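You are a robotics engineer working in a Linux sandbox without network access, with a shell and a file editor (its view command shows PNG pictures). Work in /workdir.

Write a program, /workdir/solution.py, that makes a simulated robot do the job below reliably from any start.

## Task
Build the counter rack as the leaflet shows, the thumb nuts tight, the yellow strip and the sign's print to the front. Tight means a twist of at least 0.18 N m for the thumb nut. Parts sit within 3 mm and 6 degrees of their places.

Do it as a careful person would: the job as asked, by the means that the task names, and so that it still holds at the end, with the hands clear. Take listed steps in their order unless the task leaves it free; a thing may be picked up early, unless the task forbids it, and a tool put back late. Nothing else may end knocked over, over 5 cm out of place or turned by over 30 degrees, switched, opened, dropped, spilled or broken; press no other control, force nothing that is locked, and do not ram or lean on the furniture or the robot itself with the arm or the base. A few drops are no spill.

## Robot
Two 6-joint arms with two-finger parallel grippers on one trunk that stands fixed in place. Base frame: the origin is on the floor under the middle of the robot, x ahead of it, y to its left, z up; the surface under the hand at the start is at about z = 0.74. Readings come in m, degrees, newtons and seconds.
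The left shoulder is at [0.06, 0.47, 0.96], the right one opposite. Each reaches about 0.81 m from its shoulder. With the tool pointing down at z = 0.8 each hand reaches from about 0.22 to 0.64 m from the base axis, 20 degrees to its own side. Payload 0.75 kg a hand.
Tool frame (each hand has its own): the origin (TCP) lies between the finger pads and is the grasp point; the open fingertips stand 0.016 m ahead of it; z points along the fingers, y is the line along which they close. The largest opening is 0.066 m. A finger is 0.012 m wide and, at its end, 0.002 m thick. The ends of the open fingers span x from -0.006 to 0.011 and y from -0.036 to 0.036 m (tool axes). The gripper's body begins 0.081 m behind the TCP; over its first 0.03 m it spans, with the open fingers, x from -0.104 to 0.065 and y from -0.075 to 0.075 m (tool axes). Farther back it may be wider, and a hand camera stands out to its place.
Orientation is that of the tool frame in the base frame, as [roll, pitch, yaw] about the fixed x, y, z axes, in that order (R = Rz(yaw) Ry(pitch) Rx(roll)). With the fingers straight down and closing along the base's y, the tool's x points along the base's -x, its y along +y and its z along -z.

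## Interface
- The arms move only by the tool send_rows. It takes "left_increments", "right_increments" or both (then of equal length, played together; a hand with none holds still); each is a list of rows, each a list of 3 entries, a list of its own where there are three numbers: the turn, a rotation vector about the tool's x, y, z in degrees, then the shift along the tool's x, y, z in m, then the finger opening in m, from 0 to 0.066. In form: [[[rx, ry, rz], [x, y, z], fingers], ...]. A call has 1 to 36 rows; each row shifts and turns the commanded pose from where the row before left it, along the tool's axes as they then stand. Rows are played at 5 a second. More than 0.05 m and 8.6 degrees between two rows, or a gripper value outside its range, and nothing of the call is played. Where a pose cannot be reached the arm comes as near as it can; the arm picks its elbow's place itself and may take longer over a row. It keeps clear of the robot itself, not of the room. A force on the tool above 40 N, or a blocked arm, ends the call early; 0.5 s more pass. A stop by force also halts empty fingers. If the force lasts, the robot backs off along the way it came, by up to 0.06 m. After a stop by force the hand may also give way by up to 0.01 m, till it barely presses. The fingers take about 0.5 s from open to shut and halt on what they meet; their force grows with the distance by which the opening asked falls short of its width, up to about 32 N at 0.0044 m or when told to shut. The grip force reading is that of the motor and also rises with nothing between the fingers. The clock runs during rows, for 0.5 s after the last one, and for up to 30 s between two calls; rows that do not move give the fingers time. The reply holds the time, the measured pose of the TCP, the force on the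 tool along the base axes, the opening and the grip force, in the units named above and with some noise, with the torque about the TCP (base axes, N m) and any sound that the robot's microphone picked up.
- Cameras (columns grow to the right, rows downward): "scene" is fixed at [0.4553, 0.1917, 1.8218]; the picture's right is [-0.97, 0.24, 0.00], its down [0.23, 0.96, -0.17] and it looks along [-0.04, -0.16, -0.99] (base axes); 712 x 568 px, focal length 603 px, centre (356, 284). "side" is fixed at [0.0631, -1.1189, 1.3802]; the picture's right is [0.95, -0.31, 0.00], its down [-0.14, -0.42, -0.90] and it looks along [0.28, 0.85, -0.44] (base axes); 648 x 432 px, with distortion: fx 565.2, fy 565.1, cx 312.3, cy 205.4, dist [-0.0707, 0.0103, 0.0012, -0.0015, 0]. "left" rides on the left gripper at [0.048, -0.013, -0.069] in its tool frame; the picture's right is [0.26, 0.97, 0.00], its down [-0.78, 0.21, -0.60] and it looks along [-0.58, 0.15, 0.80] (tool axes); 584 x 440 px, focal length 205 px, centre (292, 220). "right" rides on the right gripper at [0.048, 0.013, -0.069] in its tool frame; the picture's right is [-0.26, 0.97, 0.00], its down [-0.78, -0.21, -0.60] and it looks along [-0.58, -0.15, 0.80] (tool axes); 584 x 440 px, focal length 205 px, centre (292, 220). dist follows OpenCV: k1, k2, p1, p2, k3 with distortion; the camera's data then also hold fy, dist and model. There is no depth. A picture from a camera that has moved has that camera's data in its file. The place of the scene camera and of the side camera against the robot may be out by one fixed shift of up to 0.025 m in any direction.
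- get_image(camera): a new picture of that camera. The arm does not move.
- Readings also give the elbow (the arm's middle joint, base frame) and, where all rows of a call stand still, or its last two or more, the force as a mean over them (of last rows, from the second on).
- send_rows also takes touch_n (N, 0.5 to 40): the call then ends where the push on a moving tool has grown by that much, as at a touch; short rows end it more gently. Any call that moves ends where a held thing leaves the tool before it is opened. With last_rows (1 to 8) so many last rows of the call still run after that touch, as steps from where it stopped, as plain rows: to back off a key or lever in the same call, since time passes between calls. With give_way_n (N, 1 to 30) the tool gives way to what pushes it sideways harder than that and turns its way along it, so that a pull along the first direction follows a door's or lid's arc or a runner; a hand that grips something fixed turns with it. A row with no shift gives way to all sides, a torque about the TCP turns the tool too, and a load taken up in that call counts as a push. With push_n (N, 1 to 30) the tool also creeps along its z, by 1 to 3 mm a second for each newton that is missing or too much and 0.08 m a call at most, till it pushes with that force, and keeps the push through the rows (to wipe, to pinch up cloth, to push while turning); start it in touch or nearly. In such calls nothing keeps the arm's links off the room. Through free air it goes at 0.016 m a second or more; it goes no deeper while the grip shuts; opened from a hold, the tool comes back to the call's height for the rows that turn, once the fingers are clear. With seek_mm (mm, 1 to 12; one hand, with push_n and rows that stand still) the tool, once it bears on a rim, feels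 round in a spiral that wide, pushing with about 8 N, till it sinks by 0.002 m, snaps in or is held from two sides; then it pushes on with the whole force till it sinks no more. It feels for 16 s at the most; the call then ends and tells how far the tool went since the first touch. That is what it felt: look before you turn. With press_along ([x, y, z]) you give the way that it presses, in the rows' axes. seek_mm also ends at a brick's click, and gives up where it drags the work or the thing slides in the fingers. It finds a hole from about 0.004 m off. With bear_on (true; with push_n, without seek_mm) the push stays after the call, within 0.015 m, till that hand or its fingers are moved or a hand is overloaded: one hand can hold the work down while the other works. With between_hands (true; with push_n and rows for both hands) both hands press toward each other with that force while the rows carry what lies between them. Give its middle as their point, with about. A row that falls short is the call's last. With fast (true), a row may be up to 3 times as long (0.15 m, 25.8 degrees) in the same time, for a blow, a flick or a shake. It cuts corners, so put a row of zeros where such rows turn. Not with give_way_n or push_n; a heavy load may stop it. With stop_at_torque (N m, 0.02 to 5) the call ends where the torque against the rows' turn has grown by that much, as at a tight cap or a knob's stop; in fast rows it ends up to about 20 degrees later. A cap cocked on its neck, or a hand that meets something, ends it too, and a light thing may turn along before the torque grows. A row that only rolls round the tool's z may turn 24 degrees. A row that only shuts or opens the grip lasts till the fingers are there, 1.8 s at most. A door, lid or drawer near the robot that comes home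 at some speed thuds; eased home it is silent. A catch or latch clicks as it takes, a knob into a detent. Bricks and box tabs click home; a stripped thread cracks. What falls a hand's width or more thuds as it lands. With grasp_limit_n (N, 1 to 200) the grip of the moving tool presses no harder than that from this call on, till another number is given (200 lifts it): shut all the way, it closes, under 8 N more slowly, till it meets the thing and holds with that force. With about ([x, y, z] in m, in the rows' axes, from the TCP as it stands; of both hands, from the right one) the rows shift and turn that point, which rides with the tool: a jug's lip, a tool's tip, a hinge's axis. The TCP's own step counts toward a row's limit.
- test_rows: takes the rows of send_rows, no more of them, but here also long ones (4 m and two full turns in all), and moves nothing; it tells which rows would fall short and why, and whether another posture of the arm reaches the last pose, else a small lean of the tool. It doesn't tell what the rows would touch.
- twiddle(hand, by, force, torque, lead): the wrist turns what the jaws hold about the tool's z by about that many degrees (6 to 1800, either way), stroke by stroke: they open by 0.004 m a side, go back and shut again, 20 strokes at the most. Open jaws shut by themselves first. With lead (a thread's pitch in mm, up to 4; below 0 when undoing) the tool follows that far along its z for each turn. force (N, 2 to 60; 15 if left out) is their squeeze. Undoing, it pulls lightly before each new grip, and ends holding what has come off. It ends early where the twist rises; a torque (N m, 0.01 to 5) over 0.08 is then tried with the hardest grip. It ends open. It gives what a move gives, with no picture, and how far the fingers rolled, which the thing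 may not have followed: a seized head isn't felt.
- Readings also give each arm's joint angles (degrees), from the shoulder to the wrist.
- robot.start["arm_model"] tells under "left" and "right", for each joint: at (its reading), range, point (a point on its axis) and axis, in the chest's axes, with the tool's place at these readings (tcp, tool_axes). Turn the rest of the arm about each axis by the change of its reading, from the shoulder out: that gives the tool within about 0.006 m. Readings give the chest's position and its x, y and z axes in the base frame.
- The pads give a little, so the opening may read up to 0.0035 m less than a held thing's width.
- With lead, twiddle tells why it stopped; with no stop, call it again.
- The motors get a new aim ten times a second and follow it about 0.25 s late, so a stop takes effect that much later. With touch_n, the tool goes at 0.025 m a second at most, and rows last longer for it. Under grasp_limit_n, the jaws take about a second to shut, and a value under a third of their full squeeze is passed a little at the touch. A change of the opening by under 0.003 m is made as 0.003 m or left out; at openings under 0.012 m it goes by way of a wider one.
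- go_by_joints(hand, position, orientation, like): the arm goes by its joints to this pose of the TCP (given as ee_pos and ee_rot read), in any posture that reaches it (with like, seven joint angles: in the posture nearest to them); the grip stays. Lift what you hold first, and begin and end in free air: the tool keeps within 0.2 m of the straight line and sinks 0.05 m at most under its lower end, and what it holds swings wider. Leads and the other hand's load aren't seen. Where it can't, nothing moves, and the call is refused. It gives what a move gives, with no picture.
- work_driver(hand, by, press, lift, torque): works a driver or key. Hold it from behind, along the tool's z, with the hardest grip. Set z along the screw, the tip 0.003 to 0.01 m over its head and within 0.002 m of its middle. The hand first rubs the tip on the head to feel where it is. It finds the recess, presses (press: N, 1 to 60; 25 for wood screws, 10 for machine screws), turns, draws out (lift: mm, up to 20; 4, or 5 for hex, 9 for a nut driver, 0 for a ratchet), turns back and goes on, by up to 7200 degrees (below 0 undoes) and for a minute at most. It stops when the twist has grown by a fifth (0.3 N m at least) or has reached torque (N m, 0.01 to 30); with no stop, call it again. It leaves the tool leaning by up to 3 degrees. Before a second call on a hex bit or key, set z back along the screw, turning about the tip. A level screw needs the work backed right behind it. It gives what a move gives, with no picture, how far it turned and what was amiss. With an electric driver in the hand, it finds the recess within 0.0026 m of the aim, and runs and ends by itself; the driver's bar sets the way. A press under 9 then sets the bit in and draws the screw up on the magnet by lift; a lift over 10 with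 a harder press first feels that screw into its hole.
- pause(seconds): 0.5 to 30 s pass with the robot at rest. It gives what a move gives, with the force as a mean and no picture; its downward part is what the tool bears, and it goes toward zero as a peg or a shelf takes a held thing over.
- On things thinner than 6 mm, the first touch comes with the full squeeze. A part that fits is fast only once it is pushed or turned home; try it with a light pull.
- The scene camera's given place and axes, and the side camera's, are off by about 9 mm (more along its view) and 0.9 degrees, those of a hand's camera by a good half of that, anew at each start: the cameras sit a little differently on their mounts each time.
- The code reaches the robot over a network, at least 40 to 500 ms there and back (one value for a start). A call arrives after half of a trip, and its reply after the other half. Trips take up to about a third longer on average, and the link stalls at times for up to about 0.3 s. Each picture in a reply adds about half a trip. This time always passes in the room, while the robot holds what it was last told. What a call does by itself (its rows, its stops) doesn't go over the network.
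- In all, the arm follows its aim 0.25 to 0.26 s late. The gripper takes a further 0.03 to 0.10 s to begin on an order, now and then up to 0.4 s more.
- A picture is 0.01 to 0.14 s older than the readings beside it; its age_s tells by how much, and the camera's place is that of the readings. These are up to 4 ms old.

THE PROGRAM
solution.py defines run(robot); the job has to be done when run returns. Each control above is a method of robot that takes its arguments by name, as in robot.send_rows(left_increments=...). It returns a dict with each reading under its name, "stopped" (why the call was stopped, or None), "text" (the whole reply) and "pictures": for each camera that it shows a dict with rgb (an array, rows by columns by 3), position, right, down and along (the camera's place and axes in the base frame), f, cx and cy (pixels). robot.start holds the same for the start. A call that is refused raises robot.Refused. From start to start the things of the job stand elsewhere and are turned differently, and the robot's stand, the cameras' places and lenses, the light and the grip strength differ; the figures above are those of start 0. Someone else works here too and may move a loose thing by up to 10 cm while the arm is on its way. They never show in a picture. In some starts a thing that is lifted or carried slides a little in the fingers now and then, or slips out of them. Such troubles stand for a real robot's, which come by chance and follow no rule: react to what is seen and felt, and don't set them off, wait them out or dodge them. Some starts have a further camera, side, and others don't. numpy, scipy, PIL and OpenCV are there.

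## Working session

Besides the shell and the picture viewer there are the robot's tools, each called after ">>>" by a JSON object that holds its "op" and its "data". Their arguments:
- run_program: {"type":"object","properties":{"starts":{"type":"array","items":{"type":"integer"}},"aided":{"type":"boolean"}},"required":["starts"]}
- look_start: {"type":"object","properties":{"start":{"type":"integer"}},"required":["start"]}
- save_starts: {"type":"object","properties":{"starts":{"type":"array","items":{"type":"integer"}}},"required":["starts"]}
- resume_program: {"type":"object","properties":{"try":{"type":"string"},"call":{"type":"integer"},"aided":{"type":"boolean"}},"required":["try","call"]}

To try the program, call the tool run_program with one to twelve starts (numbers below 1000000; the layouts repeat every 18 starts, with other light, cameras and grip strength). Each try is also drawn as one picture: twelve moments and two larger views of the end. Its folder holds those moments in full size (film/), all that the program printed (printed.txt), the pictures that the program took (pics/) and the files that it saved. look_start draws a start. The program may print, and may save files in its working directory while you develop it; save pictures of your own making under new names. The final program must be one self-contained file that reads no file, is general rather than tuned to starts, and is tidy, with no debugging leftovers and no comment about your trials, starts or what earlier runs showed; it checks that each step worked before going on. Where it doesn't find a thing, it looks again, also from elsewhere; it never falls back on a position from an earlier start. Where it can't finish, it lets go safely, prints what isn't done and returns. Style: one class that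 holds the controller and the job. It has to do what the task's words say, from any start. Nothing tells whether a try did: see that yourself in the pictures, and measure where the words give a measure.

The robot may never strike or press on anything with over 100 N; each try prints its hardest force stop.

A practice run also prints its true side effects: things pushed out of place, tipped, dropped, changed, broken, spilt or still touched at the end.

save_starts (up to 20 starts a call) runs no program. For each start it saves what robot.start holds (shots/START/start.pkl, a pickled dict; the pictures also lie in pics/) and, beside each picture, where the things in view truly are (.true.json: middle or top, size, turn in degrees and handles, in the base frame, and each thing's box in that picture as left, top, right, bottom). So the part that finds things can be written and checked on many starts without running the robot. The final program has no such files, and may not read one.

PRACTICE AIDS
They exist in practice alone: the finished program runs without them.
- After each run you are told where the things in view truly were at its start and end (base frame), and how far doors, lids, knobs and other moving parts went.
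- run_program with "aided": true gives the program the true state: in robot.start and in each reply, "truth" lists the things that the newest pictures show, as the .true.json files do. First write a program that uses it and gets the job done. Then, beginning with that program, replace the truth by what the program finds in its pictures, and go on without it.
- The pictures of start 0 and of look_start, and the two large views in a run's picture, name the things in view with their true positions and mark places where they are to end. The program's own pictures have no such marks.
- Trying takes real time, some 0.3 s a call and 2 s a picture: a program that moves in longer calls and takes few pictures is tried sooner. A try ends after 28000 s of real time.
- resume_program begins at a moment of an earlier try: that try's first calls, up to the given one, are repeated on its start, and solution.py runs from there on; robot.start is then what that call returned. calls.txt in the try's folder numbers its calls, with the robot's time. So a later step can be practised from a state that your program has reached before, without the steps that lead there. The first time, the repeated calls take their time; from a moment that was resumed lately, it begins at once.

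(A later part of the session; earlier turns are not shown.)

View /workdir/tmp/mg.png

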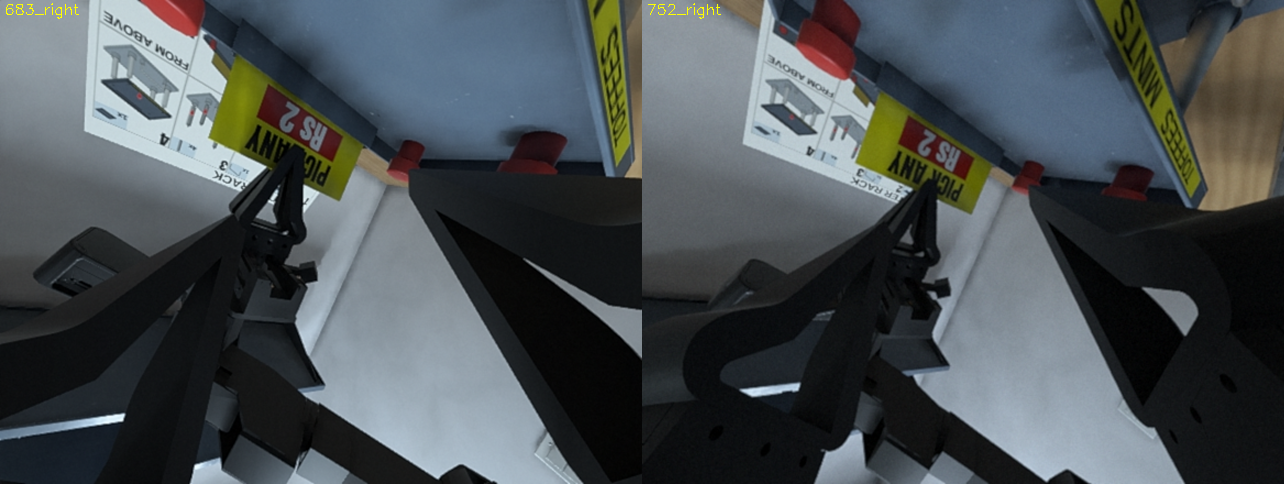

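View /workdir/runs/046_start236/film.png

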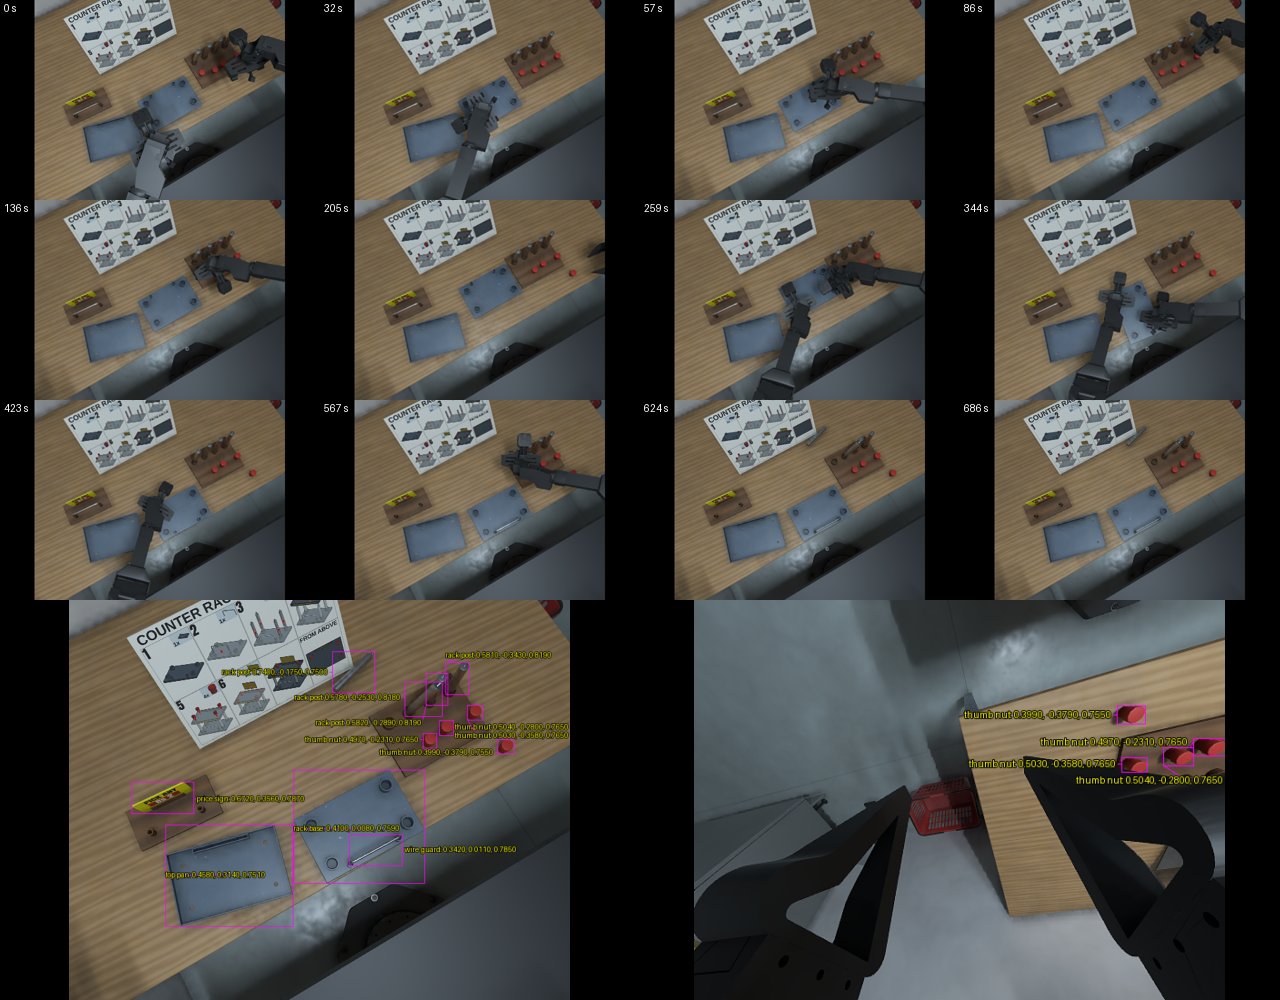

